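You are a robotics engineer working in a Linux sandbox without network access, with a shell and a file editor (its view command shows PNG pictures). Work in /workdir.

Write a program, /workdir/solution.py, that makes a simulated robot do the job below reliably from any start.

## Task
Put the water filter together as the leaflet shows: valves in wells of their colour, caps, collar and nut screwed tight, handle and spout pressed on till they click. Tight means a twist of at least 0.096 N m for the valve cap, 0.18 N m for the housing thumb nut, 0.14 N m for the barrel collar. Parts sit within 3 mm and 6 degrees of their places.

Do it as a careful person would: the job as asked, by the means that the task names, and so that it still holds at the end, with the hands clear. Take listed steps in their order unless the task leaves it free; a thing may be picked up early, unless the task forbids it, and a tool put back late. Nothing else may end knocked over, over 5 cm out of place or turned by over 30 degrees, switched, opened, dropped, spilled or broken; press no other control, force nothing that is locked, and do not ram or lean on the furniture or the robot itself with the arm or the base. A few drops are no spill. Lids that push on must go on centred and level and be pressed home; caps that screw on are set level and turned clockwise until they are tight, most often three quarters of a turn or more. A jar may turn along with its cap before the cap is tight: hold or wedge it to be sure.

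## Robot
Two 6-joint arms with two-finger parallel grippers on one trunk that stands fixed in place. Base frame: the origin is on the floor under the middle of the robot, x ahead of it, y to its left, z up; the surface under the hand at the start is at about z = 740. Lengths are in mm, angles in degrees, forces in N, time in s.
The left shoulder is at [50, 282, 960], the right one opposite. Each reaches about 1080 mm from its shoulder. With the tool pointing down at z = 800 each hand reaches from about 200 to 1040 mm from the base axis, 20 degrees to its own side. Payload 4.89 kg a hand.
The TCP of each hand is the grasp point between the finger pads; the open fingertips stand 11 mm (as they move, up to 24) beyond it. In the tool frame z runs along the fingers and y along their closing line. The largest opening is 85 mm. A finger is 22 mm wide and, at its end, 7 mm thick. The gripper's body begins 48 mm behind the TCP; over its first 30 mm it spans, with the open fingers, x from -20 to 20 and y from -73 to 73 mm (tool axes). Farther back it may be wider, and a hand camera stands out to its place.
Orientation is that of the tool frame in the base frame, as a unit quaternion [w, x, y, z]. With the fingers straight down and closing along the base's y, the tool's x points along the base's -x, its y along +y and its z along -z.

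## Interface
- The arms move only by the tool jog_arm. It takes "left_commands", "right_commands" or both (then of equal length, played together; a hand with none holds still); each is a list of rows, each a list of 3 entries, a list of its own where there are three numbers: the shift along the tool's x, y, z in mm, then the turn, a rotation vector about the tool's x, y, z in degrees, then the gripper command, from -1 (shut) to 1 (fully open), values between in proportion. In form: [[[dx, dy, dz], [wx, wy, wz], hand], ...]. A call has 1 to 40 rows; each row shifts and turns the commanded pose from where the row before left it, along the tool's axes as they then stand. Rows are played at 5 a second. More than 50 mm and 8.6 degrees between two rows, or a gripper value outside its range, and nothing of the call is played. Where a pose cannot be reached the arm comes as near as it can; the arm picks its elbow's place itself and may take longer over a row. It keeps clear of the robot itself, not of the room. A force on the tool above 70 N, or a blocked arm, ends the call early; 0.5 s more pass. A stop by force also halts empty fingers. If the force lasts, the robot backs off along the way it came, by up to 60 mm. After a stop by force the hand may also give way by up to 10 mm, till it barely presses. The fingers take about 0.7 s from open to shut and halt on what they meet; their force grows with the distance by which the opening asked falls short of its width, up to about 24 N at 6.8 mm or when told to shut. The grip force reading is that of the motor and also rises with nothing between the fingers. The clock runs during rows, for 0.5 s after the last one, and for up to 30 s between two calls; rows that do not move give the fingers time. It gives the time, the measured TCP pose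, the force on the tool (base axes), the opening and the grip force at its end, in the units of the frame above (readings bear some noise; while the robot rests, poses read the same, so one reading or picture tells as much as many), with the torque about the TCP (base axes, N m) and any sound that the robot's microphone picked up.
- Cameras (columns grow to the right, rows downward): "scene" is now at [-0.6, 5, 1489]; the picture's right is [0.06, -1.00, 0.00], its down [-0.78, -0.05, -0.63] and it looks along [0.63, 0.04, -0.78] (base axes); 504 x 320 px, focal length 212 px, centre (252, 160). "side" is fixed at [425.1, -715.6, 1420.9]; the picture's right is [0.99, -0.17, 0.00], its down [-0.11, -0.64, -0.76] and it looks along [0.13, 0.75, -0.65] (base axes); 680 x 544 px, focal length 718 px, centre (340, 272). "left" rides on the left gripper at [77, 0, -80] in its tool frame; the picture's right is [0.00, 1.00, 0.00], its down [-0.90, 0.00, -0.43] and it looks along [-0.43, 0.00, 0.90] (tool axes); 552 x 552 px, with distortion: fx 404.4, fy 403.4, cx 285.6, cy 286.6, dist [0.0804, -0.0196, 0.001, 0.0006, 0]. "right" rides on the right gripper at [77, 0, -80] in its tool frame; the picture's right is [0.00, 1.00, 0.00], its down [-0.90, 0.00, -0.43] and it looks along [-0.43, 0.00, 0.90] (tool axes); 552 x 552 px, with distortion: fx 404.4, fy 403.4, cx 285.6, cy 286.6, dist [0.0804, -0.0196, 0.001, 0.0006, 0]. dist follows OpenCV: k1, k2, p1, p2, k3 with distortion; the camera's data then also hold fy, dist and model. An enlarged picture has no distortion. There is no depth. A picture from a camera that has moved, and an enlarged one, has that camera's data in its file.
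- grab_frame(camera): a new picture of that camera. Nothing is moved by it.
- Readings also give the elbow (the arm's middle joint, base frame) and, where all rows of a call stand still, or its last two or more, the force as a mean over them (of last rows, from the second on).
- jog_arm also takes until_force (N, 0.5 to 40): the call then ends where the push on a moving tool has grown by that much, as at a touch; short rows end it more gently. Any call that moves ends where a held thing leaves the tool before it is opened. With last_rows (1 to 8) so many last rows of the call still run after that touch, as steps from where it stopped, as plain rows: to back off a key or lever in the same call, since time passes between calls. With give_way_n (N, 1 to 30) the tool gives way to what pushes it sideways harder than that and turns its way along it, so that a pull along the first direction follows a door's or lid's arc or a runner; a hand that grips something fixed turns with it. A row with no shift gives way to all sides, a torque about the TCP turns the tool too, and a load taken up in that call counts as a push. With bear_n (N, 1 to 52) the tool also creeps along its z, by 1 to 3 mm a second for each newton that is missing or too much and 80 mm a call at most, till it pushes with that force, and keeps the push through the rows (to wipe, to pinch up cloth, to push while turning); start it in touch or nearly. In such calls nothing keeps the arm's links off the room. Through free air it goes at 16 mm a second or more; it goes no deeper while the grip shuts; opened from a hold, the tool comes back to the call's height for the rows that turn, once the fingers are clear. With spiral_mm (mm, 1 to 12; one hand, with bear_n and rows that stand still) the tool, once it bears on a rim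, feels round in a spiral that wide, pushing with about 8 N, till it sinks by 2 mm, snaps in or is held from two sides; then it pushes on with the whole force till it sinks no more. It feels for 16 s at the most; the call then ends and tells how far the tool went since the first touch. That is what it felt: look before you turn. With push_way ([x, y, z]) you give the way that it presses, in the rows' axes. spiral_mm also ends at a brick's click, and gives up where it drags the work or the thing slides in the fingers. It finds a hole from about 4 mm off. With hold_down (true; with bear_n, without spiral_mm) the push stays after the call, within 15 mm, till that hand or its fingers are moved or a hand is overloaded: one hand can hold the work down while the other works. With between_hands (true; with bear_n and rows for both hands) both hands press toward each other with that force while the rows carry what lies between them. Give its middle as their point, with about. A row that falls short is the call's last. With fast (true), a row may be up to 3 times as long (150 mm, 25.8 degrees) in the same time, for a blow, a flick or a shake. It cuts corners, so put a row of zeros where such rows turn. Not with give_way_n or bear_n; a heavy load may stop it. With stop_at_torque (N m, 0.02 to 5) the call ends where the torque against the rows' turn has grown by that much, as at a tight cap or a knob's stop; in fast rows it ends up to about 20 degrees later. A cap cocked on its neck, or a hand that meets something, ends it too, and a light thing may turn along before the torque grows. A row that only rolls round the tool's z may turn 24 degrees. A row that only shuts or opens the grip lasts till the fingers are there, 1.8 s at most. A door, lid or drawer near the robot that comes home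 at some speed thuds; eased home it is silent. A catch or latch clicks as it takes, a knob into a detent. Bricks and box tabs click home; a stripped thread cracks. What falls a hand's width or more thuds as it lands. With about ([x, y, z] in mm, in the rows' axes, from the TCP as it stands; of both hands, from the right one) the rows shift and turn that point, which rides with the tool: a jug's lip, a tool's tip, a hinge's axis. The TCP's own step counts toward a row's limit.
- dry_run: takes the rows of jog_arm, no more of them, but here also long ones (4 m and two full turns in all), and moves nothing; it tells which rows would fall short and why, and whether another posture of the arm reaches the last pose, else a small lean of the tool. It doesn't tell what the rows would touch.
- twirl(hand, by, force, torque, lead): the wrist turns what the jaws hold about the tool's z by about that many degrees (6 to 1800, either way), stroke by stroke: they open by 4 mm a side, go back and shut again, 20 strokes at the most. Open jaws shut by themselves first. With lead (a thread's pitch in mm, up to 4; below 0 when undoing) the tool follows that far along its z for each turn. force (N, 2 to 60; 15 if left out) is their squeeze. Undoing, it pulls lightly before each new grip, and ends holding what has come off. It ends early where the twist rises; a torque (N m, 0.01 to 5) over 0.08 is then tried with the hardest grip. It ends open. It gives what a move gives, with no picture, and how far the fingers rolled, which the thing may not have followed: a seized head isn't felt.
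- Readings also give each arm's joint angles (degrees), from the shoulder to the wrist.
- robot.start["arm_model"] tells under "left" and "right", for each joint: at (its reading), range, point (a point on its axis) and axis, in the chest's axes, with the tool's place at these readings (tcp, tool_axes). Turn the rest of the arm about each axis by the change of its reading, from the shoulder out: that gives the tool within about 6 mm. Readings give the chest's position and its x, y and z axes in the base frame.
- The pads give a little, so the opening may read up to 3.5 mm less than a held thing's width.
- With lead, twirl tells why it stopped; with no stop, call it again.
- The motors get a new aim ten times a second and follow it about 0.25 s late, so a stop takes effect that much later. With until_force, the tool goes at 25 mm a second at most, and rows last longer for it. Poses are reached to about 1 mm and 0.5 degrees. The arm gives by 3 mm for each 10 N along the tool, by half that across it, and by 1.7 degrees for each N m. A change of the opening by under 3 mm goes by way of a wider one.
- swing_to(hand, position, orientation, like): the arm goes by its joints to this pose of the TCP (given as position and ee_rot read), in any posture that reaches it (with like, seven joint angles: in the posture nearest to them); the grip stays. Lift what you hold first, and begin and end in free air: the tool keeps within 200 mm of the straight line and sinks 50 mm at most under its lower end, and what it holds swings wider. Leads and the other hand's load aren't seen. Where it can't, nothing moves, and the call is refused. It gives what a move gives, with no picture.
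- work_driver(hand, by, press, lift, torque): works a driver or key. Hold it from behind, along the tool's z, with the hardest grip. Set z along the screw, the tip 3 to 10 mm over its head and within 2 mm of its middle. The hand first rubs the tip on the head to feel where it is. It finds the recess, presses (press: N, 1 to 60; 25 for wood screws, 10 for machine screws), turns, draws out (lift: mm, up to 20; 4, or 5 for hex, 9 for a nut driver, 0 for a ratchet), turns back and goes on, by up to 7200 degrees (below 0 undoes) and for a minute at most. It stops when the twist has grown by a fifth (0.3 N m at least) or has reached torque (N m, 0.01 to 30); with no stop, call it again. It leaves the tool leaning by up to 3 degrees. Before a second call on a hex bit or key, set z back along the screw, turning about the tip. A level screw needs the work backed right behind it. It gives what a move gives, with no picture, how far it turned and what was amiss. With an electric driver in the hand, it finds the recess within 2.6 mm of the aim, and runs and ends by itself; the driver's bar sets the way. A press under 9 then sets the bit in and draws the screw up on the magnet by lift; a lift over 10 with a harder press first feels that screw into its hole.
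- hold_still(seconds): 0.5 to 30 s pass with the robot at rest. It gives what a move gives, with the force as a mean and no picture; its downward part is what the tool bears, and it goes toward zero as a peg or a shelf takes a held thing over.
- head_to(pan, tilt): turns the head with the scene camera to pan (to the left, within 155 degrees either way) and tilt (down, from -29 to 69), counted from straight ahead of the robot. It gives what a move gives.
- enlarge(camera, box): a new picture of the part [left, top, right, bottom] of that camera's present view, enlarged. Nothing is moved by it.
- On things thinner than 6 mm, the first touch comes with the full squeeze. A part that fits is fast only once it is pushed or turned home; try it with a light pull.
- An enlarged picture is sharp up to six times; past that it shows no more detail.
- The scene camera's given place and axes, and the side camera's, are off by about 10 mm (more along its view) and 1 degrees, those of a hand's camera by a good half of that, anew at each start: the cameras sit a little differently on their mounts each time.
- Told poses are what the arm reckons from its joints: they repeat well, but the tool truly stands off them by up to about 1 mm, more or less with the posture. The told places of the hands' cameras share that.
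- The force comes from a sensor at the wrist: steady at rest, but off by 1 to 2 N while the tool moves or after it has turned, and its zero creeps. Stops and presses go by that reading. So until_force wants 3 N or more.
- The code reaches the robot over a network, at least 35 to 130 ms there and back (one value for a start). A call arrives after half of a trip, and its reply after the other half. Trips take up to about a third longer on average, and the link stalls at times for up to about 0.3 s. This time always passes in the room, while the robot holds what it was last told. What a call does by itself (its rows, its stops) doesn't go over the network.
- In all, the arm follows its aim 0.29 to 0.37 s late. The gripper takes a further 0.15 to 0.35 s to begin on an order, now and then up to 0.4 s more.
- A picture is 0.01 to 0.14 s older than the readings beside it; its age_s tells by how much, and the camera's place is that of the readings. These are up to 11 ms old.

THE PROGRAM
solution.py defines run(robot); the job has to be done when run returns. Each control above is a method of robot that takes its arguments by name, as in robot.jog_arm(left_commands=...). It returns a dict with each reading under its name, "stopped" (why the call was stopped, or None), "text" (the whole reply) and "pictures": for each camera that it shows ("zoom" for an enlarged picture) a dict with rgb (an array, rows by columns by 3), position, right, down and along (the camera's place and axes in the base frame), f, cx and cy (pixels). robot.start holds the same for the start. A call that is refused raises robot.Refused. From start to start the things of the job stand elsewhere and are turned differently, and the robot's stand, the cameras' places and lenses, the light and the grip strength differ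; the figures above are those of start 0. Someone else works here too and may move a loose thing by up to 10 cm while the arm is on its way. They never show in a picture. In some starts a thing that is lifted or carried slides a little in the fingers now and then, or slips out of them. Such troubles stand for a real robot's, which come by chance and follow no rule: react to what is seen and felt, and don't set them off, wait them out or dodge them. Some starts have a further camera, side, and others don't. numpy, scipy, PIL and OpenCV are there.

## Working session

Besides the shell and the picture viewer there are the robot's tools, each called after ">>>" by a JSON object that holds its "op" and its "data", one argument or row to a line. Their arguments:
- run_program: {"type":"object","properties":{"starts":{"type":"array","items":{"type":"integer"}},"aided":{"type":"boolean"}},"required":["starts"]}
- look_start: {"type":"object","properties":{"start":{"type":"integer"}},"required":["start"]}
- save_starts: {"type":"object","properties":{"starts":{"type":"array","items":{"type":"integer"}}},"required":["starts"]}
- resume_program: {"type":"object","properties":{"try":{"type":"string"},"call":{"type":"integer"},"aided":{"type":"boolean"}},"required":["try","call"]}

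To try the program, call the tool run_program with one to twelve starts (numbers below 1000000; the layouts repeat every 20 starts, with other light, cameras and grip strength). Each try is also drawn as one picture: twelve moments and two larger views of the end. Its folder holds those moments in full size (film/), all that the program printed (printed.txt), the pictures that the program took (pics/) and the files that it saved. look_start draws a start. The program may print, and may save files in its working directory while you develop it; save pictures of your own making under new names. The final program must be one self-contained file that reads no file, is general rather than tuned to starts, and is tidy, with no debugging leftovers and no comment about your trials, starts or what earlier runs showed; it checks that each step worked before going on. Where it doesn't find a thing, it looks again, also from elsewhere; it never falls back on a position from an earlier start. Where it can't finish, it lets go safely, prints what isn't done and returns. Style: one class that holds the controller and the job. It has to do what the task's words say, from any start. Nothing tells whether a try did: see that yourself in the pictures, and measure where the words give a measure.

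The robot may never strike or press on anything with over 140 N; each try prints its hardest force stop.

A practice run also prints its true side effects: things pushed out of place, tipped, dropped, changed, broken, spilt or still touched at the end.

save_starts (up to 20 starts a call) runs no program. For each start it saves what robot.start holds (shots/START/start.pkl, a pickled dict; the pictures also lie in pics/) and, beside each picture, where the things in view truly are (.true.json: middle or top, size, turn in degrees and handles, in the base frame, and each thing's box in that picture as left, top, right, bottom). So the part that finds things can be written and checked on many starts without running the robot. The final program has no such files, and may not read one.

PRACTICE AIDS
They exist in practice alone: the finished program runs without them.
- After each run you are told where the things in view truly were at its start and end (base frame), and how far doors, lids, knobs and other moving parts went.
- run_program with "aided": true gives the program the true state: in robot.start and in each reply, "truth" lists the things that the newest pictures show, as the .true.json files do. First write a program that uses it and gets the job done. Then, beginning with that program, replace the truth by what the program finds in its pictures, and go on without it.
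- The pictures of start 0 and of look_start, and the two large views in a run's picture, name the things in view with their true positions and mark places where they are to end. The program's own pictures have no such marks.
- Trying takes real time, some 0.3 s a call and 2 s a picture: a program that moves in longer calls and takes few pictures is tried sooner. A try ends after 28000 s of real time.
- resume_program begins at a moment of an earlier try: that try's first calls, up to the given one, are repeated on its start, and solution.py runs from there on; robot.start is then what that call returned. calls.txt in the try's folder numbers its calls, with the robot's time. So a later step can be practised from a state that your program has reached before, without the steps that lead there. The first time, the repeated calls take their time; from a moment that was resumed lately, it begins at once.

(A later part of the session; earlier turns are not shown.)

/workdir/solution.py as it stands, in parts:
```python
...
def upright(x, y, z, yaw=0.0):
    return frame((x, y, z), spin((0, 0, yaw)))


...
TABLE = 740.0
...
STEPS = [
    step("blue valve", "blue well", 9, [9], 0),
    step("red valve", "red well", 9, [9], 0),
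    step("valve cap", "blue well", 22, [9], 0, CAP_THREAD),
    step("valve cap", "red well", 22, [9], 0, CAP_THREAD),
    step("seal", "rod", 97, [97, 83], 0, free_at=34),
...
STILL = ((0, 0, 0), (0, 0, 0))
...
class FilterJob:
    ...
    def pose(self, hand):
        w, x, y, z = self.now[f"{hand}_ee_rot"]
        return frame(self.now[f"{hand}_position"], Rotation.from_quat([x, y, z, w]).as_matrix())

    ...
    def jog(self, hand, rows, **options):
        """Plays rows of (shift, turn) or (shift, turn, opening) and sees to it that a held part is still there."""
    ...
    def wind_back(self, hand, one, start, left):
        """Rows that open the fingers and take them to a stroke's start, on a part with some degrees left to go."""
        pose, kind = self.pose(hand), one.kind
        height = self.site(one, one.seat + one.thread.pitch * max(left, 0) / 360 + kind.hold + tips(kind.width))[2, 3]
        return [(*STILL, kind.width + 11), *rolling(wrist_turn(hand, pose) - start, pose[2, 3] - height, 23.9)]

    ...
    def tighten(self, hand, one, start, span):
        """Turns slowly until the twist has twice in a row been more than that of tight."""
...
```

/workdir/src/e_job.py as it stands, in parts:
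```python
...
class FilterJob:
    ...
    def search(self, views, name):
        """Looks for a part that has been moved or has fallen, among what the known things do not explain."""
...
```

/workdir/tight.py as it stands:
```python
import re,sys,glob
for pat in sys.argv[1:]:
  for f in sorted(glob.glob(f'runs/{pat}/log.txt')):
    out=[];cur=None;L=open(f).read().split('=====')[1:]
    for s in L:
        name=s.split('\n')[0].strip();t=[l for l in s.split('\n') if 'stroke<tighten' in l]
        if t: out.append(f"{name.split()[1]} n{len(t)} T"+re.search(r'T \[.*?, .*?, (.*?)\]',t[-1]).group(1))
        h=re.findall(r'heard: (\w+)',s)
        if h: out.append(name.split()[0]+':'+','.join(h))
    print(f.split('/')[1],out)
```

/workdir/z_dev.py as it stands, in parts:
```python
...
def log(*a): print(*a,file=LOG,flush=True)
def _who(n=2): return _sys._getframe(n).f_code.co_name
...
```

```bash
cd /workdir && python tight.py '019_*'; ls runs/019_start214 | head -80; grep -n -A28 "===== carbon" runs/019_start214/log.txt | cut -c1-220
```

```text
019_start206 ['cap n2 T-0.19', 'cap n2 T-0.18', 'thumb n2 T-0.18', 'collar n2 T0.0', 'pump:snap', 'spout:snap']
019_start207 ['cap n2 T-0.15', 'cap n2 T-0.07', 'thumb n3 T-0.17', 'collar n2 T-0.25', 'pump:snap', 'spout:snap']
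019_start208 ['cap n2 T-0.19', 'cap n2 T-0.1', 'thumb n3 T-0.08', 'collar n2 T-0.23', 'pump:snap', 'spout:snap']
019_start209 ['cap n2 T-0.18', 'cap n2 T-0.18', 'thumb n3 T-0.06', 'collar n2 T-0.25', 'pump:snap', 'spout:snap']
019_start211 ['cap n2 T-0.18', 'cap n2 T-0.17', 'thumb n3 T-0.26', 'collar n2 T-0.24', 'pump:snap', 'spout:snap']
019_start212 ['cap n2 T-0.16', 'cap n2 T-0.16', 'thumb n3 T-0.09', 'collar n2 T-0.25', 'pump:snap', 'spout:snap']
019_start213 ['cap n2 T-0.16', 'cap n2 T-0.18', 'thumb n2 T-0.16', 'collar n2 T-0.22', 'pump:snap', 'spout:snap']
019_start214 ['cap n2 T-0.19', 'cap n2 T-0.17', 'thumb n3 T-0.08', 'collar n2 T-0.16', 'pump:snap', 'spout:snap']
019_start215 ['cap n2 T0.03', 'cap n2 T-0.19', 'thumb n3 T-0.19', 'collar n2 T-0.13', 'pump:snap', 'spout:snap']
019_start216 ['cap n2 T-0.18', 'cap n2 T-0.19', 'thumb n2 T-0.12', 'collar n2 T-0.26', 'pump:snap', 'spout:snap']
019_start217 ['cap n2 T-0.16', 'cap n2 T-0.17', 'thumb n3 T-0.25', 'collar n2 T-0.24', 'pump:snap', 'spout:snap']
019_start218 ['cap n2 T-0.14', 'cap n2 T-0.17', 'thumb n3 T-0.16', 'collar n2 T-0.24', 'pump:snap', 'spout:snap']
000_sweep.pkl
001_sweep.pkl
002_sweep.pkl
003_sweep.pkl
004_sweep.pkl
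005_sweep.pkl
006_sweep.pkl
007_sweep.pkl
008_calibrate.pkl
009_calibrate.pkl
010_calibrate.pkl
011_calibrate.pkl
012_calibrate.pkl
013_calibrate.pkl
014_calibrate.pkl
015_calibrate.pkl
016_calibrate.pkl
017_calibrate.pkl
018_pick.pkl
019_pick.pkl
020_offer.pkl
021_inspect.pkl
022_pick.pkl
023_pick.pkl
024_offer.pkl
025_inspect.pkl
026_pick.pkl
027_pick.pkl
028_offer.pkl
029_inspect.pkl
030_pick.pkl
031_pick.pkl
032_offer.pkl
033_inspect.pkl
034_pick.pkl
035_pick.pkl
036_offer.pkl
037_inspect.pkl
038_pick.pkl
039_pick.pkl
040_offer.pkl
041_inspect.pkl
042_pick.pkl
043_pick.pkl
044_offer.pkl
045_inspect.pkl
046_pick.pkl
047_pick.pkl
048_offer.pkl
049_inspect.pkl
050_pick.pkl
051_pick.pkl
052_offer.pkl
053_inspect.pkl
054_pick.pkl
055_pick.pkl
056_offer.pkl
057_inspect.pkl
058_pick.pkl
059_pick.pkl
060_offer.pkl
061_inspect.pkl
062_pick.pkl
063_pick.pkl
064_offer.pkl
065_inspect.pkl
066_pick.pkl
067_pick.pkl
068_offer.pkl
069_inspect.pkl
070_pick.pkl
071_pick.pkl
072_offer.pkl
073_inspect.pkl
calls.txt
film
film.png
log.txt
pics
printed.txt
250:===== carbon core rod
251-plan right carbon core [311.1 -92.5 740. ] tilt 0 aim 113 head 0 cost 5.9 open 38 lean 0 w 22
252-#211 453.9 r move<travel<pick 7 [311.  -93.  954.4]  F [-1.7, -2.8, 1.5] T [0.4, -0.15, 0.07] w 85.1 0.0 j6 3.3 
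253-  pic 38 pick
254-#213 455.7 r move<pick<pick 5 [311.  -92.7 859.2]  F [-1.6, -2.8, 2.2] T [0.4, -0.14, 0.09] w 38.3 0.1 j6 3.8 
255-  pic 39 pick
256-  fit pick [-0.35 -0.17 -0.   -0.   -0.    0.  ] m 0.81 sh 1.00
257-#215 459.1 r move<pick<pick 13 [311.1 -92.4 806.1]  F [-0.1, 0.5, 0.1] T [-0.09, -0.01, 0.01] w 38.3 0.0 j6 3.4 
258-#216 460.6 r grip<pick<pick 1 [311.1 -92.4 806.1]  F [0.0, 0.4, 0.6] T [-0.05, 0.0, 0.01] w 21.1 44.2 j6 3.4 
259-#217 462.3 r move<fetch 5 [310.9 -92.6 831. ] L[ 12.6 192.9  -1.1] F [-0.1, 0.2, -1.1] T [-0.02, -0.01, -0.01] w 21.1 44.0 j6 3.4 
260-#218 465.8 r move<travel<offer 14 [ 56.52  -5.6  211.8 ] L[ -7.1  -5.2 119.7] F [1.8, 2.6, -2.2] T [-0.37, 0.17, -0.03] w 21.1 44.0 j6 53.4 
261-  pic 40 offer
262-  hold [-0.09  0.39 -0.89] [-0.   -0.66 -0.  ]
263-  fit offer [-0.1  -0.06 -0.   -0.    0.    0.  ] m 0.68 sh 0.78
264-#220 467.4 r move<offer 3 [ 63.79  -0.69 196.  ] L[  0.9  -0.3 104.8] F [1.8, 3.2, -1.0] T [-0.44, 0.18, -0.04] w 21.1 44.2 j6 54.4 
265-#221 468.6 r sink<lower<insert 3 [ 63.7   -0.43 191.7 ] L[  0.8   0.  100.5] F [-0.2, -0.4, -0.3] T [0.08, 0.0, 0.02] w 21.1 43.8 j6 54.4 
266-#222 469.5 r settle<insert 1 [ 62.88  -0.05 191.6 ] L[  0.    0.4 100.4] F [0.0, -0.2, -0.7] T [0.04, 0.05, 0.01] w 21.1 43.5 j6 54.3 
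267-#223 470.4 r settle<insert 1 [ 62.88  -0.05 191.5 ] L[  0.    0.4 100.3] F [0.0, -0.1, -0.8] T [0.02, 0.03, 0.01] w 21.1 44.5 j6 54.3 
268-#224 471.3 r settle<insert 1 [ 62.19  -1.06 191.4 ] L[ -0.7  -0.6 100.2] F [-0.2, -0.3, -1.3] T [0.05, 0.0, 0.0] w 21.1 44.0 j6 54.2 
269-#225 472.2 r settle<insert 1 [ 63.43  -0.52 191.2 ] L[  0.6  -0.1 100. ] F [-0.2, -0.6, -1.1] T [0.09, -0.02, 0.01] w 21.1 43.3 j6 54.3 
270-#226 478.5 r sink<lower<insert 30 [64.02 -0.68 97.3 ] L[ 1.1 -0.3  6.1] F [0.0, 0.2, 0.7] T [-0.01, 0.08, 0.03] w 21.1 43.7 j6 54.4 stopped in row 29 (right hand): the force on the tool changed by as much as was aske
271-#227 479.8 r grip<let_go 1 [491.8 -23.7 837.3]  F [-0.1, -0.1, 0.5] T [0.0, 0.0, 0.02] w 35.3 0.0 j6 54.4 
272-#228 482.1 r move<let_go 8 [492.5 -24.9 964.8]  F [0.3, 0.0, -0.3] T [0.01, 0.07, 0.02] w 35.3 0.1 j6 54.3 
273-  pic 41 inspect
274-  fit inspect [ 0.34  0.12  0.   -0.   -0.   -0.15] m 0.75 sh 0.57
275-  fit inspect [ 0.09  0.46 -2.21 -0.   -0.   -0.  ] m 0.89 sh 1.00
276-===== ceramic element rod
277-plan right ceramic element [ 548.7 -321.7  740. ] tilt 0 aim -102 head 0 cost 5.9 open 58 lean 0 w 42
278-#230 485.0 r move<travel<pick 9 [ 549.4 -321.6  955.3]  F [-1.0, -1.3, 0.9] T [0.16, -0.1, 0.02] w 84.8 0.1 j6 -4.4 
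```

View /workdir/runs/019_start214/film.png

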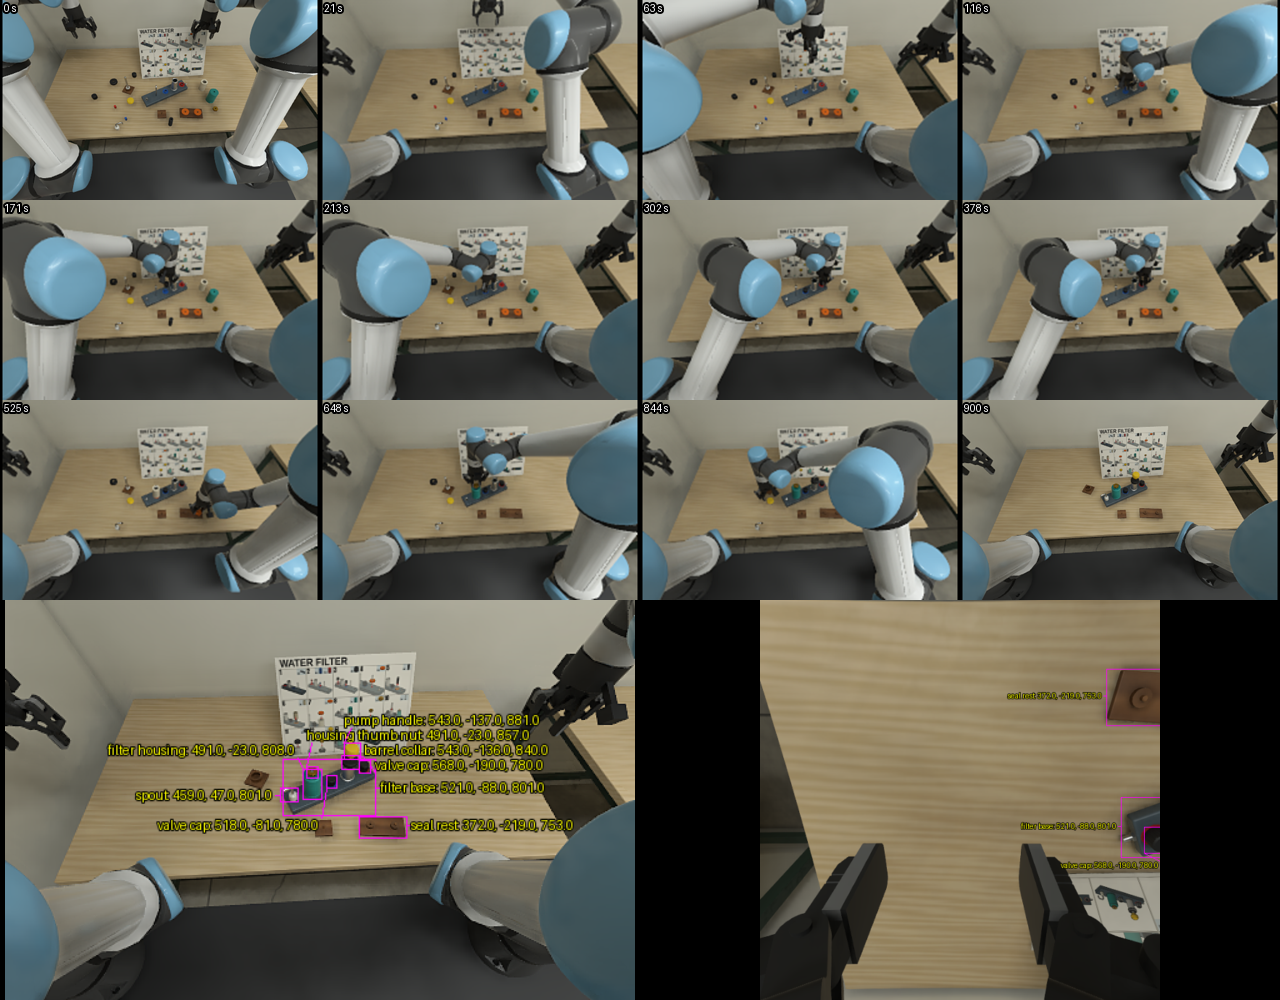

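```bash
cd /workdir && cat tight.py; grep -n -E "=====|tighten|nip_up" runs/019_start206/log.txt | cut -c1-260
```

```text
import re,sys,glob
for pat in sys.argv[1:]:
  for f in sorted(glob.glob(f'runs/{pat}/log.txt')):
    out=[];cur=None;L=open(f).read().split('=====')[1:]
    for s in L:
        name=s.split('\n')[0].strip();t=[l for l in s.split('\n') if 'stroke<tighten' in l]
        if t: out.append(f"{name.split()[1]} n{len(t)} T"+re.search(r'T \[.*?, .*?, (.*?)\]',t[-1]).group(1))
        h=re.findall(r'heard: (\w+)',s)
        if h: out.append(name.split()[0]+':'+','.join(h))
    print(f.split('/')[1],out)
1:===== blue valve blue well
70:===== red valve red well
92:===== valve cap blue well
140:#117 266.9 l tighten<screw 7 [-0.36 -0.1  59.9 ]  F [-0.3, -0.2, -0.2] T [0.04, -0.04, 0.0] w 42.2 0.0 j6 165.0 
141:#118 268.9 l tighten<screw 3 [-0.03 -0.58 60.1 ]  F [-1.6, -2.8, 0.5] T [0.02, -0.01, -0.01] w 30.3 40.1 j6 165.0 
142:#119 275.6 l stroke<tighten<screw 33 [ 0.07 -0.84 59.6 ]  F [-0.3, -0.3, 1.0] T [-0.05, 0.0, -0.14] w 30.3 39.4 j6 114.7 stopped in row 23 (left hand): the torque grew by the amount asked; the commanded pose is now the measured one
143:#120 277.8 l tighten<screw 5 [-0.11 -0.98 60.3 ]  F [-0.1, 0.4, 0.0] T [-0.06, 0.0, 0.03] w 42.5 0.1 j6 158.4 
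144:#121 279.8 l tighten<screw 3 [-0.21 -0.72 60.5 ]  F [1.0, 1.7, 0.5] T [-0.05, -0.02, 0.03] w 30.3 40.1 j6 158.4 
145:#122 281.2 l stroke<tighten<screw 20 [-0.03 -0.58 60.4 ]  F [1.4, 0.4, 0.5] T [-0.01, 0.07, -0.19] w 30.3 40.0 j6 155.6 stopped in row 4 (left hand): the torque grew by the amount asked; the commanded pose is now the measured one
146:#123 283.6 l stroke<nip_up<tighten 6 [ 0.19 -0.57 60.3 ]  F [-0.1, -0.2, 0.0] T [-0.02, -0.06, 0.48] w 30.3 40.0 j6 153.0 
152:===== valve cap red well
199:#169 390.1 l tighten<screw 7 [-120.46   -0.53   59.4 ]  F [0.0, -0.2, 0.0] T [0.04, 0.01, 0.01] w 42.2 0.1 j6 -9.5 
200:#170 392.1 l tighten<screw 3 [-120.6    -0.36   59.6 ]  F [0.3, 1.2, 0.6] T [0.02, -0.05, 0.02] w 30.3 40.1 j6 -9.5 
201:#171 397.9 l stroke<tighten<screw 34 [-120.6    -0.36   59.4 ]  F [-0.1, 1.2, 1.2] T [-0.07, -0.07, -0.15] w 30.3 40.5 j6 -45.9 stopped in row 17 (left hand): the torque grew by the amount asked; the commanded pose is now the measured one
202:#172 400.1 l tighten<screw 5 [-120.64   -0.45   59.9 ]  F [0.0, 0.4, -0.1] T [-0.06, 0.04, -0.03] w 42.5 0.1 j6 -15.8 
203:#173 402.1 l tighten<screw 3 [-120.69   -0.32   60.  ]  F [0.7, 0.2, 0.1] T [0.03, 0.05, 0.01] w 30.3 39.9 j6 -15.8 
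204:#174 403.5 l stroke<tighten<screw 20 [-120.69   -0.32   60.  ]  F [-0.1, 0.4, 0.8] T [0.0, -0.08, -0.18] w 30.3 40.0 j6 -19.5 stopped in row 4 (left hand): the torque grew by the amount asked; the commanded pose is now the measured one
205:#175 405.9 l stroke<nip_up<tighten 6 [-120.39   -0.13   59.9 ]  F [-0.2, 0.2, 0.0] T [-0.11, -0.02, 0.37] w 30.3 39.3 j6 -22.4 
211:===== seal rod
235:===== carbon core rod
261:===== ceramic element rod
287:===== seal rod
316:===== filter housing rod
344:===== housing thumb nut rod
382:#310 688.5 l tighten<screw 12 [ 64.75   0.04 138.4 ]  F [-0.1, -0.5, -0.1] T [0.06, -0.02, 0.0] w 41.4 0.1 j6 159.9 
383:#311 690.3 l tighten<screw 3 [ 64.84  -0.   138.5 ]  F [-0.8, -0.4, 0.0] T [-0.05, -0.02, 0.03] w 29.2 39.8 j6 159.9 
384:#312 698.8 l stroke<tighten<screw 34 [ 64.79  -0.09 138.3 ]  F [0.6, -0.5, 1.4] T [0.07, 0.07, -0.09] w 29.2 39.9 j6 98.1 stopped in row 28 (left hand): the torque grew by the amount asked; the commanded pose is now the measured one
385:#313 701.2 l tighten<screw 6 [ 64.84  -0.   139.  ]  F [0.0, 0.2, 0.2] T [-0.05, 0.01, 0.0] w 41.1 0.0 j6 153.3 
386:#314 703.2 l tighten<screw 3 [ 64.84  -0.   139.  ]  F [-0.2, 0.0, 0.4] T [0.0, -0.02, 0.01] w 29.6 39.6 j6 153.3 
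387:#315 707.0 l stroke<tighten<screw 20 [ 64.84  -0.   139.  ]  F [0.4, -0.1, 0.9] T [0.04, 0.04, -0.18] w 29.6 39.5 j6 139.8 stopped in row 9 (left hand): the torque grew by the amount asked; the commanded pose is now the measured one
388:#316 709.0 l stroke<nip_up<tighten 6 [ 64.84  -0.   139.  ]  F [-0.7, -0.3, -0.3] T [0.03, -0.09, 0.17] w 29.6 39.8 j6 136.6 
389:#317 710.8 l stroke<nip_up<tighten 5 [ 64.84  -0.   139.  ]  F [0.0, 0.3, 0.4] T [-0.07, -0.04, 0.17] w 29.6 39.7 j6 134.7 
390:#318 712.6 l stroke<nip_up<tighten 5 [ 64.84  -0.   139.  ]  F [0.5, -0.1, 0.5] T [-0.01, 0.08, 0.14] w 29.6 40.0 j6 132.7 
391:#319 714.4 l stroke<nip_up<tighten 5 [ 64.84  -0.   139.  ]  F [0.3, -0.3, -0.2] T [-0.01, -0.03, 0.19] w 29.6 39.2 j6 130.5 
397:===== piston barrel
423:===== barrel collar barrel
459:#373 828.0 l tighten<screw 7 [-59.72   0.3  113.9 ]  F [0.2, -0.1, -0.2] T [-0.01, 0.04, 0.02] w 60.7 0.0 j6 159.7 
460:#374 830.0 l tighten<screw 3 [-59.72   0.3  114.1 ]  F [0.3, -0.3, 0.0] T [0.03, 0.03, 0.01] w 48.8 39.3 j6 159.7 
461:#375 835.3 l stroke<tighten<screw 34 [-59.72   0.3  113.9 ]  F [-0.1, 0.6, 0.8] T [0.01, -0.02, -0.22] w 48.8 40.1 j6 125.7 stopped in row 16 (left hand): the torque grew by the amount asked; the commanded pose is now the measured one
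462:#376 837.5 l tighten<screw 5 [-59.67   0.17 114.4 ]  F [0.0, 0.2, 0.0] T [0.02, 0.01, 0.01] w 59.6 0.0 j6 153.2 
463:#377 839.5 l tighten<screw 3 [-59.63   0.26 114.5 ]  F [0.5, 0.5, 0.3] T [-0.04, 0.03, -0.06] w 48.8 39.8 j6 153.1 
464:#378 841.9 l stroke<tighten<screw 20 [-59.54   0.22 114.5 ]  F [0.7, -0.5, 0.4] T [0.01, 0.08, 0.0] w 48.8 39.6 j6 146.1 stopped in row 5 (left hand): the torque grew by the amount asked; the commanded pose is now the measured one
465:#379 844.7 l stroke<nip_up<tighten 6 [-59.01   0.42 114.4 ]  F [1.1, -3.6, -0.2] T [-0.03, 0.07, 0.83] w 48.5 39.0 j6 143.8 
471:===== pump handle barrel
498:===== spout nipple
```

```bash
cd /workdir && cat > tight2.py <<'E'
import re,sys,glob
for pat in sys.argv[2:]:
  for f in sorted(glob.glob(f'runs/{pat}/log.txt')):
    L=open(f).read().split('=====')[1:]
    for s in L:
        name=s.split('\n')[0].strip()
        if sys.argv[1] not in name: continue
        out=[]
        for l in s.split('\n'):
            if 'tighten' in l:
                T=re.search(r'T \[.*?, .*?, (.*?)\]',l).group(1);j=re.search(r'j6 (\S+)',l).group(1)
                k='N' if 'nip' in l else 'S' if 'stroke' in l else ''
                out.append(f"{k}{'!' if 'stopped' in l else ''}{T}@{float(j):.0f}" if k or len(out)%3==1 else T)
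        print(f.split('/')[1][-3:],' '.join(out))
E
python tight2.py nut '019_*' '015_*'; python tight2.py collar '019_*'; python tight2.py cap '019_*'
```

```text
206 0.0 0.03@160 S!-0.09@98 0.0 0.01@153 S!-0.18@140 N0.17@137 N0.17@135 N0.14@133 N0.19@130
207 0.0 0.0@-160 S0.07@-85 0.0 -0.03@-153 S!-0.11@-128 0.02 0.02@-146 S!-0.17@-127 N0.17@-124 N0.16@-122 N0.16@-120 N0.2@-118
208 -0.01 0.01@-160 S0.07@-85 0.01 0.04@-153 S!-0.11@-148 -0.02 0.04@-147 S!-0.08@-146 N0.19@-142 N0.2@-140 N0.18@-138 N0.2@-136
209 0.01 0.01@-160 S0.1@-85 0.0 0.01@-153 S!-0.08@-117 0.01 0.03@-146 S!-0.06@-142 N0.19@-138 N0.15@-137 N0.15@-135 N0.21@-132
211 -0.01 -0.01@-160 S0.1@-85 0.01 -0.01@-153 S!-0.25@-149 0.0 0.03@-146 S!-0.26@-144 N0.18@-141 N0.16@-139 N0.17@-137 N0.19@-136
212 0.0 0.01@-160 S0.06@-85 -0.01 0.04@-153 S!-0.01@-146 0.0 0.01@-146 S!-0.09@-143 N0.15@-140 N0.2@-138 N0.18@-136 N0.16@-134
213 -0.01 0.0@-160 S!-0.23@-86 -0.01 -0.01@-154 S!-0.16@-146 N0.18@-143 N0.14@-141 N0.16@-139 N0.17@-137
214 -0.01 -0.01@-160 S0.14@-85 0.01 0.05@-153 S!-0.23@-150 -0.01 0.0@-146 S!-0.08@-145 N0.17@-141 N0.17@-139 N0.21@-137 N0.23@-135
215 0.0 -0.01@-160 S0.12@-85 0.0 0.0@-153 S!-0.17@-148 0.0 0.0@-146 S!-0.19@-142 N0.1@-140 N0.1@-138 N0.1@-136 N0.07@-133
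216 0.01 0.02@160 S!-0.1@89 -0.01 0.01@154 S!-0.12@151 N0.15@148 N0.19@146 N0.13@144 N0.12@142
217 0.0 0.0@-160 S0.19@-85 0.02 -0.01@-152 S!-0.14@-134 0.0 0.0@-146 S!-0.25@-135 N0.17@-132 N0.14@-130 N0.18@-128 N0.22@-126
218 0.0 -0.01@-160 S0.11@-85 -0.04 -0.05@-153 S!-0.14@-140 0.01 -0.01@-146 S!-0.16@-138 N0.18@-134 N0.15@-132 N0.19@-130 N0.16@-128
200 0.0 0.0@-160 S0.12@-85 0.01 -0.02@-153 S!-0.24@-131 0.0 0.0@-146 S!-0.16@-129 S0.18@-125
201 0.0 0.02@-160 S0.07@-85 -0.01 -0.02@-153 S!-0.14@-146 0.0 0.01@-146 S!-0.12@-145 S0.14@-142
202 -0.02 0.0@-160 S0.09@-85 0.02 -0.02@-152 S!-0.26@-124 -0.01 0.0@-147 S!-0.16@-146 S0.21@-142
203 0.01 0.0@-160 S0.12@-85 -0.01 -0.01@-153 S!-0.1@-147 0.02 0.03@-146 S!-0.14@-142 S0.16@-139
204 -0.01 0.0@160 S0.1@85 -0.01 0.0@153 S!-0.1@144 0.0 -0.03@146 S!-0.1@133 S0.2@130
205 0.0 0.0@160 S!-0.16@90 -0.01 0.01@153 S!-0.19@151 S0.18@148
210 0.01 0.0@-160 S0.09@-85 0.0 0.0@-152 S!-0.2@-132 0.0 0.0@-146 S!-0.19@-130 S0.16@-127
219 -0.02 0.0@-160 S0.05@-85 0.0 -0.02@-153 S!-0.1@-122 0.0 0.01@-146 S!-0.23@-120 S0.17@-117
206 0.02 0.01@160 S!-0.22@126 0.01 -0.06@153 S!0.0@146 N0.83@144
207 0.0 0.01@160 S!-0.23@127 0.0 0.01@153 S!-0.25@151 N0.25@148
208 0.0 0.0@160 S!-0.17@125 0.0 -0.02@154 S!-0.23@144 N0.8@142
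209 0.01 -0.01@160 S!-0.24@122 0.01 0.01@154 S!-0.25@152 N0.49@149
211 0.0 -0.01@160 S!-0.23@125 -0.01 -0.01@154 S!-0.24@151 N0.25@148
212 0.02 0.04@160 S!-0.25@126 -0.02 -0.04@154 S!-0.25@151 N0.24@148
213 0.02 0.05@160 S!-0.25@124 -0.01 -0.03@153 S!-0.22@149 N0.91@147
214 -0.01 -0.01@160 S!-0.27@121 -0.01 -0.01@154 S!-0.16@152 N0.77@150
215 0.0 -0.01@160 S!-0.21@127 0.01 0.0@154 S!-0.13@148 N0.58@145
216 0.03 0.0@160 S!-0.26@118 0.0 0.0@154 S!-0.26@152 N0.43@149
217 0.01 -0.01@160 S!-0.26@118 -0.01 0.01@154 S!-0.24@152 N0.48@150
218 0.0 0.01@160 S!-0.29@118 -0.02 -0.02@154 S!-0.24@152 N0.25@149
206 0.0 -0.01@165 S!-0.14@115 0.03 0.03@158 S!-0.19@156 N0.48@153
206 0.01 0.02@-10 S!-0.15@-46 -0.03 0.01@-16 S!-0.18@-20 N0.37@-22
207 0.0 0.0@162 S!-0.12@114 -0.01 -0.01@155 S!-0.15@144 N0.42@141
207 0.0 -0.03@-32 S!-0.13@-80 0.01 0.0@-39 S!-0.07@-50 N0.49@-52
208 0.0 -0.02@148 S!-0.17@103 0.0 -0.02@141 S!-0.19@138 N0.19@135
208 -0.01 -0.01@-42 S!-0.13@-77 0.01 0.02@-49 S!-0.1@-56 N0.35@-59
209 0.0 0.0@-106 S!-0.17@-66 0.0 0.02@-100 S!-0.18@-99 N0.31@-96
209 0.0 0.03@-24 S!-0.11@-61 0.0 0.02@-31 S!-0.18@-31 N0.36@-34
211 0.0 -0.01@2 S!-0.19@-41 0.0 -0.03@-4 S!-0.18@-7 N0.42@-10
211 0.0 -0.02@-145 S!-0.18@-104 0.01 0.0@-138 S!-0.17@-137 N0.5@-134
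212 0.02 0.02@159 S!-0.19@111 -0.02 -0.03@153 S!-0.16@150 N0.15@147
212 0.0 0.05@-32 S!-0.12@-64 -0.02 -0.01@-39 S!-0.16@-44 N0.37@-46
213 0.02 0.01@164 S!-0.2@121 -0.02 -0.04@158 S!-0.16@157 N0.42@154
213 0.01 -0.01@86 S!-0.18@130 -0.01 -0.01@93 S!-0.18@96 N0.26@99
214 0.0 -0.01@15 S!-0.18@-25 0.01 0.03@8 S!-0.19@5 N0.44@3
214 0.0 -0.01@165 S!-0.19@120 -0.01 -0.01@158 S!-0.17@156 N0.57@154
215 0.0 0.02@162 S!-0.16@125 -0.01 -0.01@156 S!0.03@151 N0.58@148
215 -0.01 -0.02@-27 S!-0.13@-68 0.03 0.01@-33 S!-0.19@-34 N0.37@-37
216 -0.01 -0.01@156 S!-0.18@118 0.0 0.0@149 S!-0.18@147 N0.37@144
216 0.0 0.0@-37 S!-0.2@-77 -0.01 0.0@-44 S!-0.19@-46 N0.38@-49
217 -0.01 -0.02@160 S!-0.16@119 0.0 0.0@153 S!-0.16@152 N0.36@150
217 0.0 0.0@-30 S!-0.19@-74 -0.02 -0.04@-37 S!-0.17@-39 N0.25@-42
218 -0.01 0.01@163 S!-0.21@123 0.01 -0.01@156 S!-0.14@155 N0.47@152
218 0.01 0.0@-27 S!-0.14@-67 -0.01 -0.01@-34 S!-0.17@-35 N0.27@-38
```

```bash
cd /workdir && grep -n -E "=====|tighten|nip_up|screw" runs/019_start215/log.txt | sed -n '/thumb nut/,/piston/p' | cut -c1-200; cat z_ids.py | head -40; sed -n 325,345p runs/019_start215/calls.txt | cut -c1-150
```

```text
387:===== housing thumb nut rod
404:#326 649.9 r grip<screw 1 [ 64.11   0.14 146.2 ]  F [-0.3, -0.1, 0.4] T [0.03, -0.05, -0.01] w 40.9 0.1 j6 -31.3 
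405:#327 651.2 r move<screw 3 [ 64.11   0.14 146.2 ]  F [-0.2, 0.0, 0.3] T [0.01, -0.03, 0.0] w 40.9 0.0 j6 -31.3 
406:#328 654.5 r screw<persist 8 [ 63.71   0.04 148.9 ]  F [1.6, -0.2, -1.6] T [-0.06, 0.18, 0.03] w 29.7 43.5 j6 -160.0 
407:#329 658.6 r stroke<screw 17 [ 63.81  -0.06 147.9 ]  F [-5.6, 2.0, 7.6] T [-0.02, -0.68, -0.05] w 29.7 43.8 j6 160.1 
408:#330 663.7 r screw<persist 16 [ 63.71   0.24 145.5 ]  F [0.3, -0.5, 0.7] T [-0.03, 0.06, 0.03] w 30.0 43.9 j6 -160.2 
409:#331 667.7 r stroke<screw 17 [ 63.81   0.14 144.4 ]  F [-5.8, 1.6, 5.6] T [0.03, -0.75, -0.05] w 30.0 43.7 j6 160.1 
410:#332 672.8 r screw<persist 16 [ 63.81  -0.26 145.4 ]  F [-0.6, -0.3, 0.4] T [0.1, -0.07, 0.0] w 29.7 44.4 j6 -160.1 
411:#333 676.9 r stroke<screw 17 [ 64.01   0.04 144.4 ]  F [-5.3, 2.4, 4.9] T [-0.05, -0.71, -0.05] w 29.1 43.9 j6 160.0 
412:#334 682.2 r screw<persist 16 [ 64.01  -0.16 144.3 ]  F [-0.1, -0.8, 0.1] T [-0.09, 0.03, 0.01] w 29.7 43.7 j6 -160.1 
413:#335 686.3 r stroke<screw 17 [ 64.01  -0.26 143.3 ]  F [-6.0, 2.1, 7.0] T [-0.1, -0.71, -0.05] w 29.7 44.2 j6 160.0 
414:#336 691.7 r screw<persist 16 [ 63.91   0.24 141.4 ]  F [-0.1, 0.0, 0.3] T [-0.02, 0.0, 0.01] w 30.0 43.2 j6 -160.0 
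415:#337 695.8 r stroke<screw 17 [ 63.71  -0.06 140.  ]  F [-5.1, 2.4, 4.5] T [-0.05, -0.7, -0.05] w 30.0 43.8 j6 160.0 
416:#338 701.1 r screw<persist 16 [ 64.01   0.04 141.4 ]  F [-0.1, 0.4, -0.2] T [-0.07, -0.04, 0.03] w 29.1 44.1 j6 -160.0 
417:#339 705.2 r stroke<screw 17 [ 63.91  -0.16 140.4 ]  F [-5.3, 2.4, 7.3] T [-0.06, -0.62, -0.04] w 29.1 43.7 j6 160.3 
418:#340 710.3 r screw<persist 16 [ 63.91  -0.16 139.6 ]  F [0.5, -0.1, 0.9] T [0.02, 0.07, 0.04] w 29.7 44.4 j6 -160.1 
419:#341 713.4 r stroke<screw 12 [ 64.01   0.14 139.  ]  F [-3.1, 1.6, 3.1] T [-0.04, -0.43, -0.01] w 29.7 43.8 j6 39.4 
420:#342 716.8 r tighten<screw 12 [ 63.81   0.24 139.  ]  F [0.4, -0.2, -0.2] T [0.03, 0.05, 0.0] w 41.7 0.1 j6 -159.7 
421:#343 718.5 r tighten<screw 3 [ 63.91   0.24 139.2 ]  F [0.4, -0.4, 0.2] T [-0.04, 0.08, -0.01] w 30.0 43.6 j6 -159.7 
422:#344 726.4 r stroke<tighten<screw 34 [ 63.91  -0.06 138.7 ]  F [-0.5, -0.2, 0.7] T [0.07, -0.19, 0.12] w 29.7 43.7 j6 -85.1 
423:#345 728.7 r tighten<screw 6 [ 63.71   0.14 139.4 ]  F [0.4, -0.6, -0.2] T [0.09, 0.04, 0.0] w 41.7 0.1 j6 -152.6 
424:#346 730.5 r tighten<screw 3 [ 63.91   0.14 139.6 ]  F [-0.4, -1.2, 0.0] T [0.01, 0.01, 0.0] w 30.0 43.4 j6 -152.6 
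425:#347 732.1 r stroke<tighten<screw 34 [ 63.91   0.14 139.5 ]  F [0.2, 0.6, 0.4] T [-0.08, -0.06, -0.17] w 30.0 43.8 j6 -147.6 stopped in row 4 (right hand): the torque grew by the amount asked; the
426:#348 734.0 r tighten<screw 4 [ 63.81  -0.16 138.7 ]  F [-0.3, 0.2, 0.5] T [-0.02, -0.06, 0.0] w 40.9 0.1 j6 -146.3 
427:#349 735.7 r tighten<screw 3 [ 63.91  -0.16 138.9 ]  F [-0.5, 0.2, 0.6] T [-0.03, -0.07, 0.0] w 30.0 43.9 j6 -146.3 
428:#350 737.1 r stroke<tighten<screw 20 [ 63.91  -0.16 138.8 ]  F [0.5, 0.2, -0.2] T [-0.03, -0.02, -0.19] w 30.0 44.0 j6 -142.5 stopped in row 4 (right hand): the torque grew by the amount asked; th
429:#351 739.0 r stroke<nip_up<tighten 6 [ 63.91   0.04 138.7 ]  F [-0.4, -1.1, 1.5] T [0.09, 0.02, 0.1] w 30.0 43.3 j6 -139.5 
430:#352 740.7 r stroke<nip_up<tighten 5 [ 64.01   0.14 138.6 ]  F [-0.9, -0.2, 1.5] T [0.0, -0.02, 0.1] w 30.0 43.5 j6 -137.6 
431:#353 742.3 r stroke<nip_up<tighten 5 [ 64.11   0.34 138.6 ]  F [-0.4, -1.6, 0.7] T [0.03, 0.01, 0.1] w 29.7 43.7 j6 -135.5 
432:#354 744.0 r stroke<nip_up<tighten 5 [ 64.11   0.24 138.5 ]  F [0.8, -0.3, 0.5] T [0.07, -0.02, 0.07] w 29.7 43.3 j6 -133.3 
438:===== piston barrel
IDS={0: [635.9, 244.5, 1002.6], 1: [532.7, 174.8, 1024.2], 2: [555.0, 298.9, 1010.1], 3: [658.0, 308.1, 995.0], 4: [489.3, 388.9, 1001.8], 5: [632.7, 448.8, 1065.4], 6: [450.6, 495.3, 1044.7], 7: [672.9, 417.9, 1038.1], 8: [586.7, 273.5, 1042.6], 9: [524.3, 197.1, 1036.5], 10: [524.2, 408.1, 1018.3], 11: [642.5, 370.6, 1049.9], 12: [619.7, 349.7, 1024.6], 13: [607.5, 135.0, 1057.4], 14: [511.5, 230.3, 1068.6], 15: [646.5, 323.4, 1097.5], 16: [498.1, 514.3, 1005.6], 17: [609.3, 307.7, 1092.2], 18: [526.6, 295.5, 1090.6], 19: [527.5, 189.8, 1091.9]}
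def start_id(r): return min(IDS,key=lambda n:np.linalg.norm(np.array(IDS[n])-r.start["left_position"]))
325 648.2 s jog_arm
326 649.9 s jog_arm
327 651.2 s jog_arm
328 654.5 s jog_arm
329 658.6 s jog_arm
330 663.7 s jog_arm
331 667.7 s jog_arm
332 672.8 s jog_arm
333 676.9 s jog_arm
334 682.2 s jog_arm
335 686.3 s jog_arm
336 691.7 s jog_arm
337 695.8 s jog_arm
338 701.1 s jog_arm
339 705.2 s jog_arm
340 710.3 s jog_arm
341 713.4 s jog_arm
342 716.8 s jog_arm
343 718.5 s jog_arm
344 726.4 s jog_arm
345 728.7 s jog_arm
```

```bash
cd /workdir && cat > z_nut.py <<'E'

class Nut(FilterJob):
    def call(s,name,**k):
        r=super().call(name,**k)
        h='right'
        t=s.robot.grab_frame(camera=h).get('truth') or []
        if not hasattr(s,'once'): s.once=1;print(str(t)[:600])
        g=lambda n:[ (x.get('turn',x.get('turned',x.get('turn_deg')))) for x in t if n in str(x.get('name'))]
        print(_who(3),_who(4),'j6',r[h+'_joint angles'][-1],'T',r[h+'_ft_torque'][2],'Fz',r[h+'_force'][2],'w',r[h+'_gripper_width'],'z',r[h+'_position'][2],'nut',g('nut'),'hous',g('filter housing'),'base',g('base'),'!' if r['stopped'] else '')
        return r
def run(robot):
    s=Nut(robot);h='right';one=STEPS[9]
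    p=s.pose(h);s.base=upright(p[0,3]-64.05,p[1,3],TABLE);s.opening[h]=0
    s.tighten(h,one,160,320)
    print('--- on')
    for i in range(16): s.jog(h,[((0,0,0),(0,0,2.5)),STILL,STILL,STILL])
    print('--- deeper')
    s.jog(h,s.wind_back(h,one,160,0)+[((0,0,3.5),(0,0,0)),(*STILL,0),STILL,STILL])
    for i in range(16): s.jog(h,[((0,0,0),(0,0,2.5)),STILL,STILL,STILL])
    print('--- back')
    for i in range(16): s.jog(h,[((0,0,0),(0,0,-2.5)),STILL,STILL,STILL])
    print('--- forth')
    for i in range(24): s.jog(h,[((0,0,0),(0,0,2.5)),STILL,STILL,STILL])
E
cat src/*.py z_dev.py z_nut.py > solution.py; python - <<'E'
import json,glob
f=sorted(glob.glob('/workdir/shots/0/pics/*.true.json'))[0];print(open(f).read()[:500])
E
```

```text
{"time_s": 0.0, "things": [{"name": "filter base", "centre": [616.0, -50.0, 801.0], "size": [308.0, 75.0, 123.0], "yaw": -89.0, "tilt": 0, "foot_top_z": [740.0, 863.0], "box": [-5, 114, 101, 222]}, {"name": "red valve", "centre": [523.0, 103.0, 751.0], "size": [13.0, 13.0, 22.0], "yaw": -133.0, "tilt": 0, "foot_top_z": [740.0, 762.0], "box": [51, 15, 86, 43]}, {"name": "blue valve", "centre": [749.0, -7.0, 751.0], "size": [13.0, 13.0, 22.0], "yaw": -108.0, "tilt": 0, "foot_top_z": [740.0, 762.0]
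```

```bash
cd /workdir && sed -i "s/(x.get('turn',x.get('turned',x.get('turn_deg'))))/x['yaw']/; /if not hasattr(s,'once')/d" z_nut.py && grep -n "truth" z_exp.py | head -5; cat src/*.py z_dev.py z_nut.py > solution.py
```

```text
7:        log(tag,[(t['centre'],t['yaw'],t['tilt']) for t in s.now.get('truth',[]) if t['name']==name])
10:        vs=super().sweep(shift);log('TRUTH sweep',{(*t['centre'],t['yaw'],t['tilt']) for T in s.truths[-8:] for t in T if t['name']==s.one.name});return vs
12:        v=FilterJob.see(s,h,points);s.keep(v,h,_who());s.truths.append(s.now.get('truth',[]));return v
31:        out=_sys.stdout;_sys.stdout=open('prints.txt','w');n=start_id(s.robot);s.rng=np.random.default_rng(n+100*SEED);s.truths=[];res=[]
```

>>> {"op": "resume_program", "data": {
  "try": "019_start215",
  "call": 341,
  "aided": true
}}

```text
start 215: the program crashed; ended at 713 s after 0 calls; force stops 0; side effects: pump nut is still touched; picture: runs/020_start215/film.png
truly, at the start (base frame, mm): filter base middle [607.0, -25.0, 801.0], turned -90.0 degrees; red valve middle [414.0, 83.0, 751.0], turned 125.0 degrees; blue valve middle [490.0, -54.0, 751.0], turned 56.0 degrees; seal middle [466.0, -111.0, 760.0], turned -88.0 degrees; seal middle [469.0, -181.0, 760.0], turned -88.0 degrees; carbon core middle [598.0, 165.0, 775.0], turned -33.0 degrees; ceramic element middle [700.0, -100.0, 775.0], turned -96.0 degrees; filter housing middle [552.0, -250.0, 782.0], turned -76.0 degrees; piston middle [667.0, 218.0, 806.0], turned -73.0 degrees; valve cap middle [703.0, 67.0, 753.0], turned 129.0 degrees; valve cap middle [467.0, 227.0, 753.0], turned -151.0 degrees; housing thumb nut middle [659.0, -236.0, 747.0], turned 100.0 degrees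; barrel collar middle [490.0, 162.0, 748.0], turned -171.0 degrees; pump handle middle [485.0, 82.0, 756.0], turned -179.0 degrees; spout middle [415.0, -294.0, 771.0], turned -7.0 degrees; piston stand middle [667.0, 218.0, 752.0], turned -73.0 degrees
truly, at the end (base frame, mm): filter base middle [607.0, -25.0, 801.0], turned -90.0 degrees; red valve middle [608.0, 88.0, 777.0], turned 104.0 degrees; blue valve middle [606.0, -33.0, 777.0], turned 96.0 degrees; seal middle [606.0, -96.0, 768.0], turned -100.0 degrees; seal middle [606.0, -96.0, 843.0], turned -49.0 degrees; carbon core middle [606.0, -96.0, 806.0], turned 27.0 degrees; ceramic element middle [606.0, -95.0, 806.0], turned -59.0 degrees; filter housing middle [606.0, -97.0, 808.0], turned -27.0 degrees; piston middle [667.0, 218.0, 806.0], turned -73.0 degrees; valve cap middle [607.0, 88.0, 780.0], turned 98.0 degrees; valve cap middle [607.0, -32.0, 780.0], turned 19.0 degrees; housing thumb nut middle [606.0, -96.0, 857.0], turned -149.0 degrees; barrel collar middle [490.0, 162.0, 748.0], turned -171.0 degrees; pump handle middle [485.0, 82.0, 756.0], turned -179.0 degrees; spout middle [415.0, -294.0, 771.0], turned -7.0 degrees; seal rest middle [468.0, -146.0, 753.0], turned -88.0 degrees
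Traceback (most recent call last):
  File "solution.py", line 1677, in run
    s=Nut(robot);h='right';one=STEPS[9]
  File "solution.py", line 909, in __init__
    self.lens = {hand: make_view(robot.start["pictures"][hand]) for hand in ARMS}
                                 ~~~~~~~~~~~~~~~~~~~~~~~^^^^^^
KeyError: 'left'
```

```bash
cd /workdir && sed -i "s/^    s=Nut(robot);/    robot.start['pictures']={x:robot.grab_frame(camera=x)['pictures'][x] for x in ARMS};s=Nut(robot);/" z_nut.py && cat src/*.py z_dev.py z_nut.py > solution.py
```

```text
(no output)
```

>>> {"op": "resume_program", "data": {
  "try": "019_start215",
  "call": 341,
  "aided": true
}}

```text
start 215: the program ran to its end; ended at 863 s after 174 calls; force stops 0; side effects: pump nut is still touched; picture: runs/021_start215/film.png
truly, at the start (base frame, mm): filter base middle [607.0, -25.0, 801.0], turned -90.0 degrees; red valve middle [414.0, 83.0, 751.0], turned 125.0 degrees; blue valve middle [490.0, -54.0, 751.0], turned 56.0 degrees; seal middle [466.0, -111.0, 760.0], turned -88.0 degrees; seal middle [469.0, -181.0, 760.0], turned -88.0 degrees; carbon core middle [598.0, 165.0, 775.0], turned -33.0 degrees; ceramic element middle [700.0, -100.0, 775.0], turned -96.0 degrees; filter housing middle [552.0, -250.0, 782.0], turned -76.0 degrees; piston middle [667.0, 218.0, 806.0], turned -73.0 degrees; valve cap middle [703.0, 67.0, 753.0], turned 129.0 degrees; valve cap middle [467.0, 227.0, 753.0], turned -151.0 degrees; housing thumb nut middle [659.0, -236.0, 747.0], turned 100.0 degrees; barrel collar middle [490.0, 162.0, 748.0], turned -171.0 degrees; pump handle middle [485.0, 82.0, 756.0], turned -179.0 degrees; spout middle [415.0, -294.0, 771.0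], turned -7.0 degrees; piston stand middle [667.0, 218.0, 752.0], turned -73.0 degrees
truly, at the end (base frame, mm): filter base middle [607.0, -25.0, 801.0], turned -90.0 degrees; filter housing middle [606.0, -97.0, 808.0], turned -46.0 degrees; piston middle [667.0, 218.0, 806.0], turned -73.0 degrees; valve cap middle [607.0, 88.0, 780.0], turned 98.0 degrees; valve cap middle [607.0, -32.0, 780.0], turned 19.0 degrees; housing thumb nut middle [606.0, -96.0, 857.0], turned 93.0 degrees; barrel collar middle [490.0, 162.0, 748.0], turned -171.0 degrees; pump handle middle [485.0, 82.0, 756.0], turned -179.0 degrees; spout middle [415.0, -294.0, 771.0], turned -7.0 degrees; seal rest middle [468.0, -146.0, 753.0], turned -88.0 degrees; spout block middle [475.0, 0.0, 751.0], turned -90.0 degrees; leaflet middle [926.0, 32.0, 873.0], turned -90.0 degrees; piston stand middle [667.0, 218.0, 752.0], turned -73.0 degrees
 [122.0] hous [-36.0] base [-90.0] 
run <module> j6 -154.3 T -0.09 Fz 0.3 w 29.1 z 876.1 nut [125.0] hous [-35.0] base [-90.0] 
run <module> j6 -156.7 T -0.13 Fz 0.2 w 29.1 z 876.1 nut [127.0] hous [-35.0] base [-90.0] 
run <module> j6 -159.3 T -0.11 Fz 0.0 w 29.1 z 876.1 nut [130.0] hous [-34.0] base [-90.0] 
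--- forth
run <module> j6 -157.3 T 0.12 Fz 0.3 w 29.1 z 876.1 nut [129.0] hous [-34.0] base [-90.0] 
run <module> j6 -154.8 T 0.09 Fz 0.0 w 28.8 z 876.0 nut [128.0] hous [-35.0] base [-90.0] 
run <module> j6 -152.5 T 0.15 Fz 0.0 w 28.8 z 876.0 nut [126.0] hous [-35.0] base [-90.0] 
run <module> j6 -149.9 T 0.21 Fz 0.0 w 28.8 z 876.0 nut [124.0] hous [-36.0] base [-90.0] 
run <module> j6 -147.5 T 0.17 Fz -0.6 w 28.8 z 876.0 nut [121.0] hous [-36.0] base [-90.0] 
run <module> j6 -145.0 T 0.16 Fz -0.4 w 28.8 z 876.0 nut [119.0] hous [-37.0] base [-90.0] 
run <module> j6 -142.4 T 0.23 Fz -0.1 w 28.8 z 876.0 nut [117.0] hous [-37.0] base [-90.0] 
run <module> j6 -140.1 T 0.21 Fz 0.5 w 29.1 z 875.9 nut [115.0] hous [-38.0] base [-90.0] 
run <module> j6 -137.6 T 0.25 Fz 0.1 w 29.1 z 875.9 nut [112.0] hous [-38.0] base [-90.0] 
run <module> j6 -134.9 T 0.23 Fz 0.9 w 29.1 z 875.9 nut [110.0] hous [-39.0] base [-90.0] 
run <module> j6 -132.7 T 0.24 Fz 1.7 w 29.1 z 875.9 nut [108.0] hous [-40.0] base [-90.0] 
run <module> j6 -130.0 T 0.28 Fz 0.2 w 29.1 z 875.9 nut [106.0] hous [-40.0] base [-90.0] 
run <module> j6 -127.6 T 0.32 Fz -0.1 w 29.1 z 875.9 nut [104.0] hous [-41.0] base [-90.0] 
run <module> j6 -125.0 T 0.27 Fz 1.3 w 29.1 z 875.9 nut [102.0] hous [-42.0] base [-90.0] 
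run <module> j6 -122.7 T 0.35 Fz 0.1 w 29.1 z 875.9 nut [100.0] hous [-42.0] base [-90.0] 
run <module> j6 -120.1 T 0.29 Fz 0.7 w 29.1 z 875.9 nut [98.0] hous [-43.0] base [-90.0] 
run <module> j6 -117.5 T 0.32 Fz 1.4 w 29.7 z 875.9 nut [97.0] hous [-44.0] base [-90.0] 
run <module> j6 -114.9 T 0.31 Fz 0.8 w 29.7 z 875.8 nut [96.0] hous [-44.0] base [-90.0] 
run <module> j6 -112.8 T 0.27 Fz 0.1 w 29.7 z 875.9 nut [95.0] hous [-45.0] base [-90.0] 
run <module> j6 -110.1 T 0.27 Fz 1.7 w 30.0 z 875.9 nut [95.0] hous [-45.0] base [-90.0] 
run <module> j6 -107.7 T 0.24 Fz 1.0 w 30.0 z 875.9 nut [94.0] hous [-45.0] base [-90.0] 
run <module> j6 -104.9 T 0.21 Fz 1.4 w 30.0 z 875.8 nut [94.0] hous [-46.0] base [-90.0] 
run <module> j6 -102.7 T 0.19 Fz 1.1 w 30.0 z 875.8 nut [93.0] hous [-46.0] base [-90.0] 
run <module> j6 -99.7 T 0.16 Fz 0.2 w 29.7 z 875.8 nut [93.0] hous [-46.0] base [-90.0]
```

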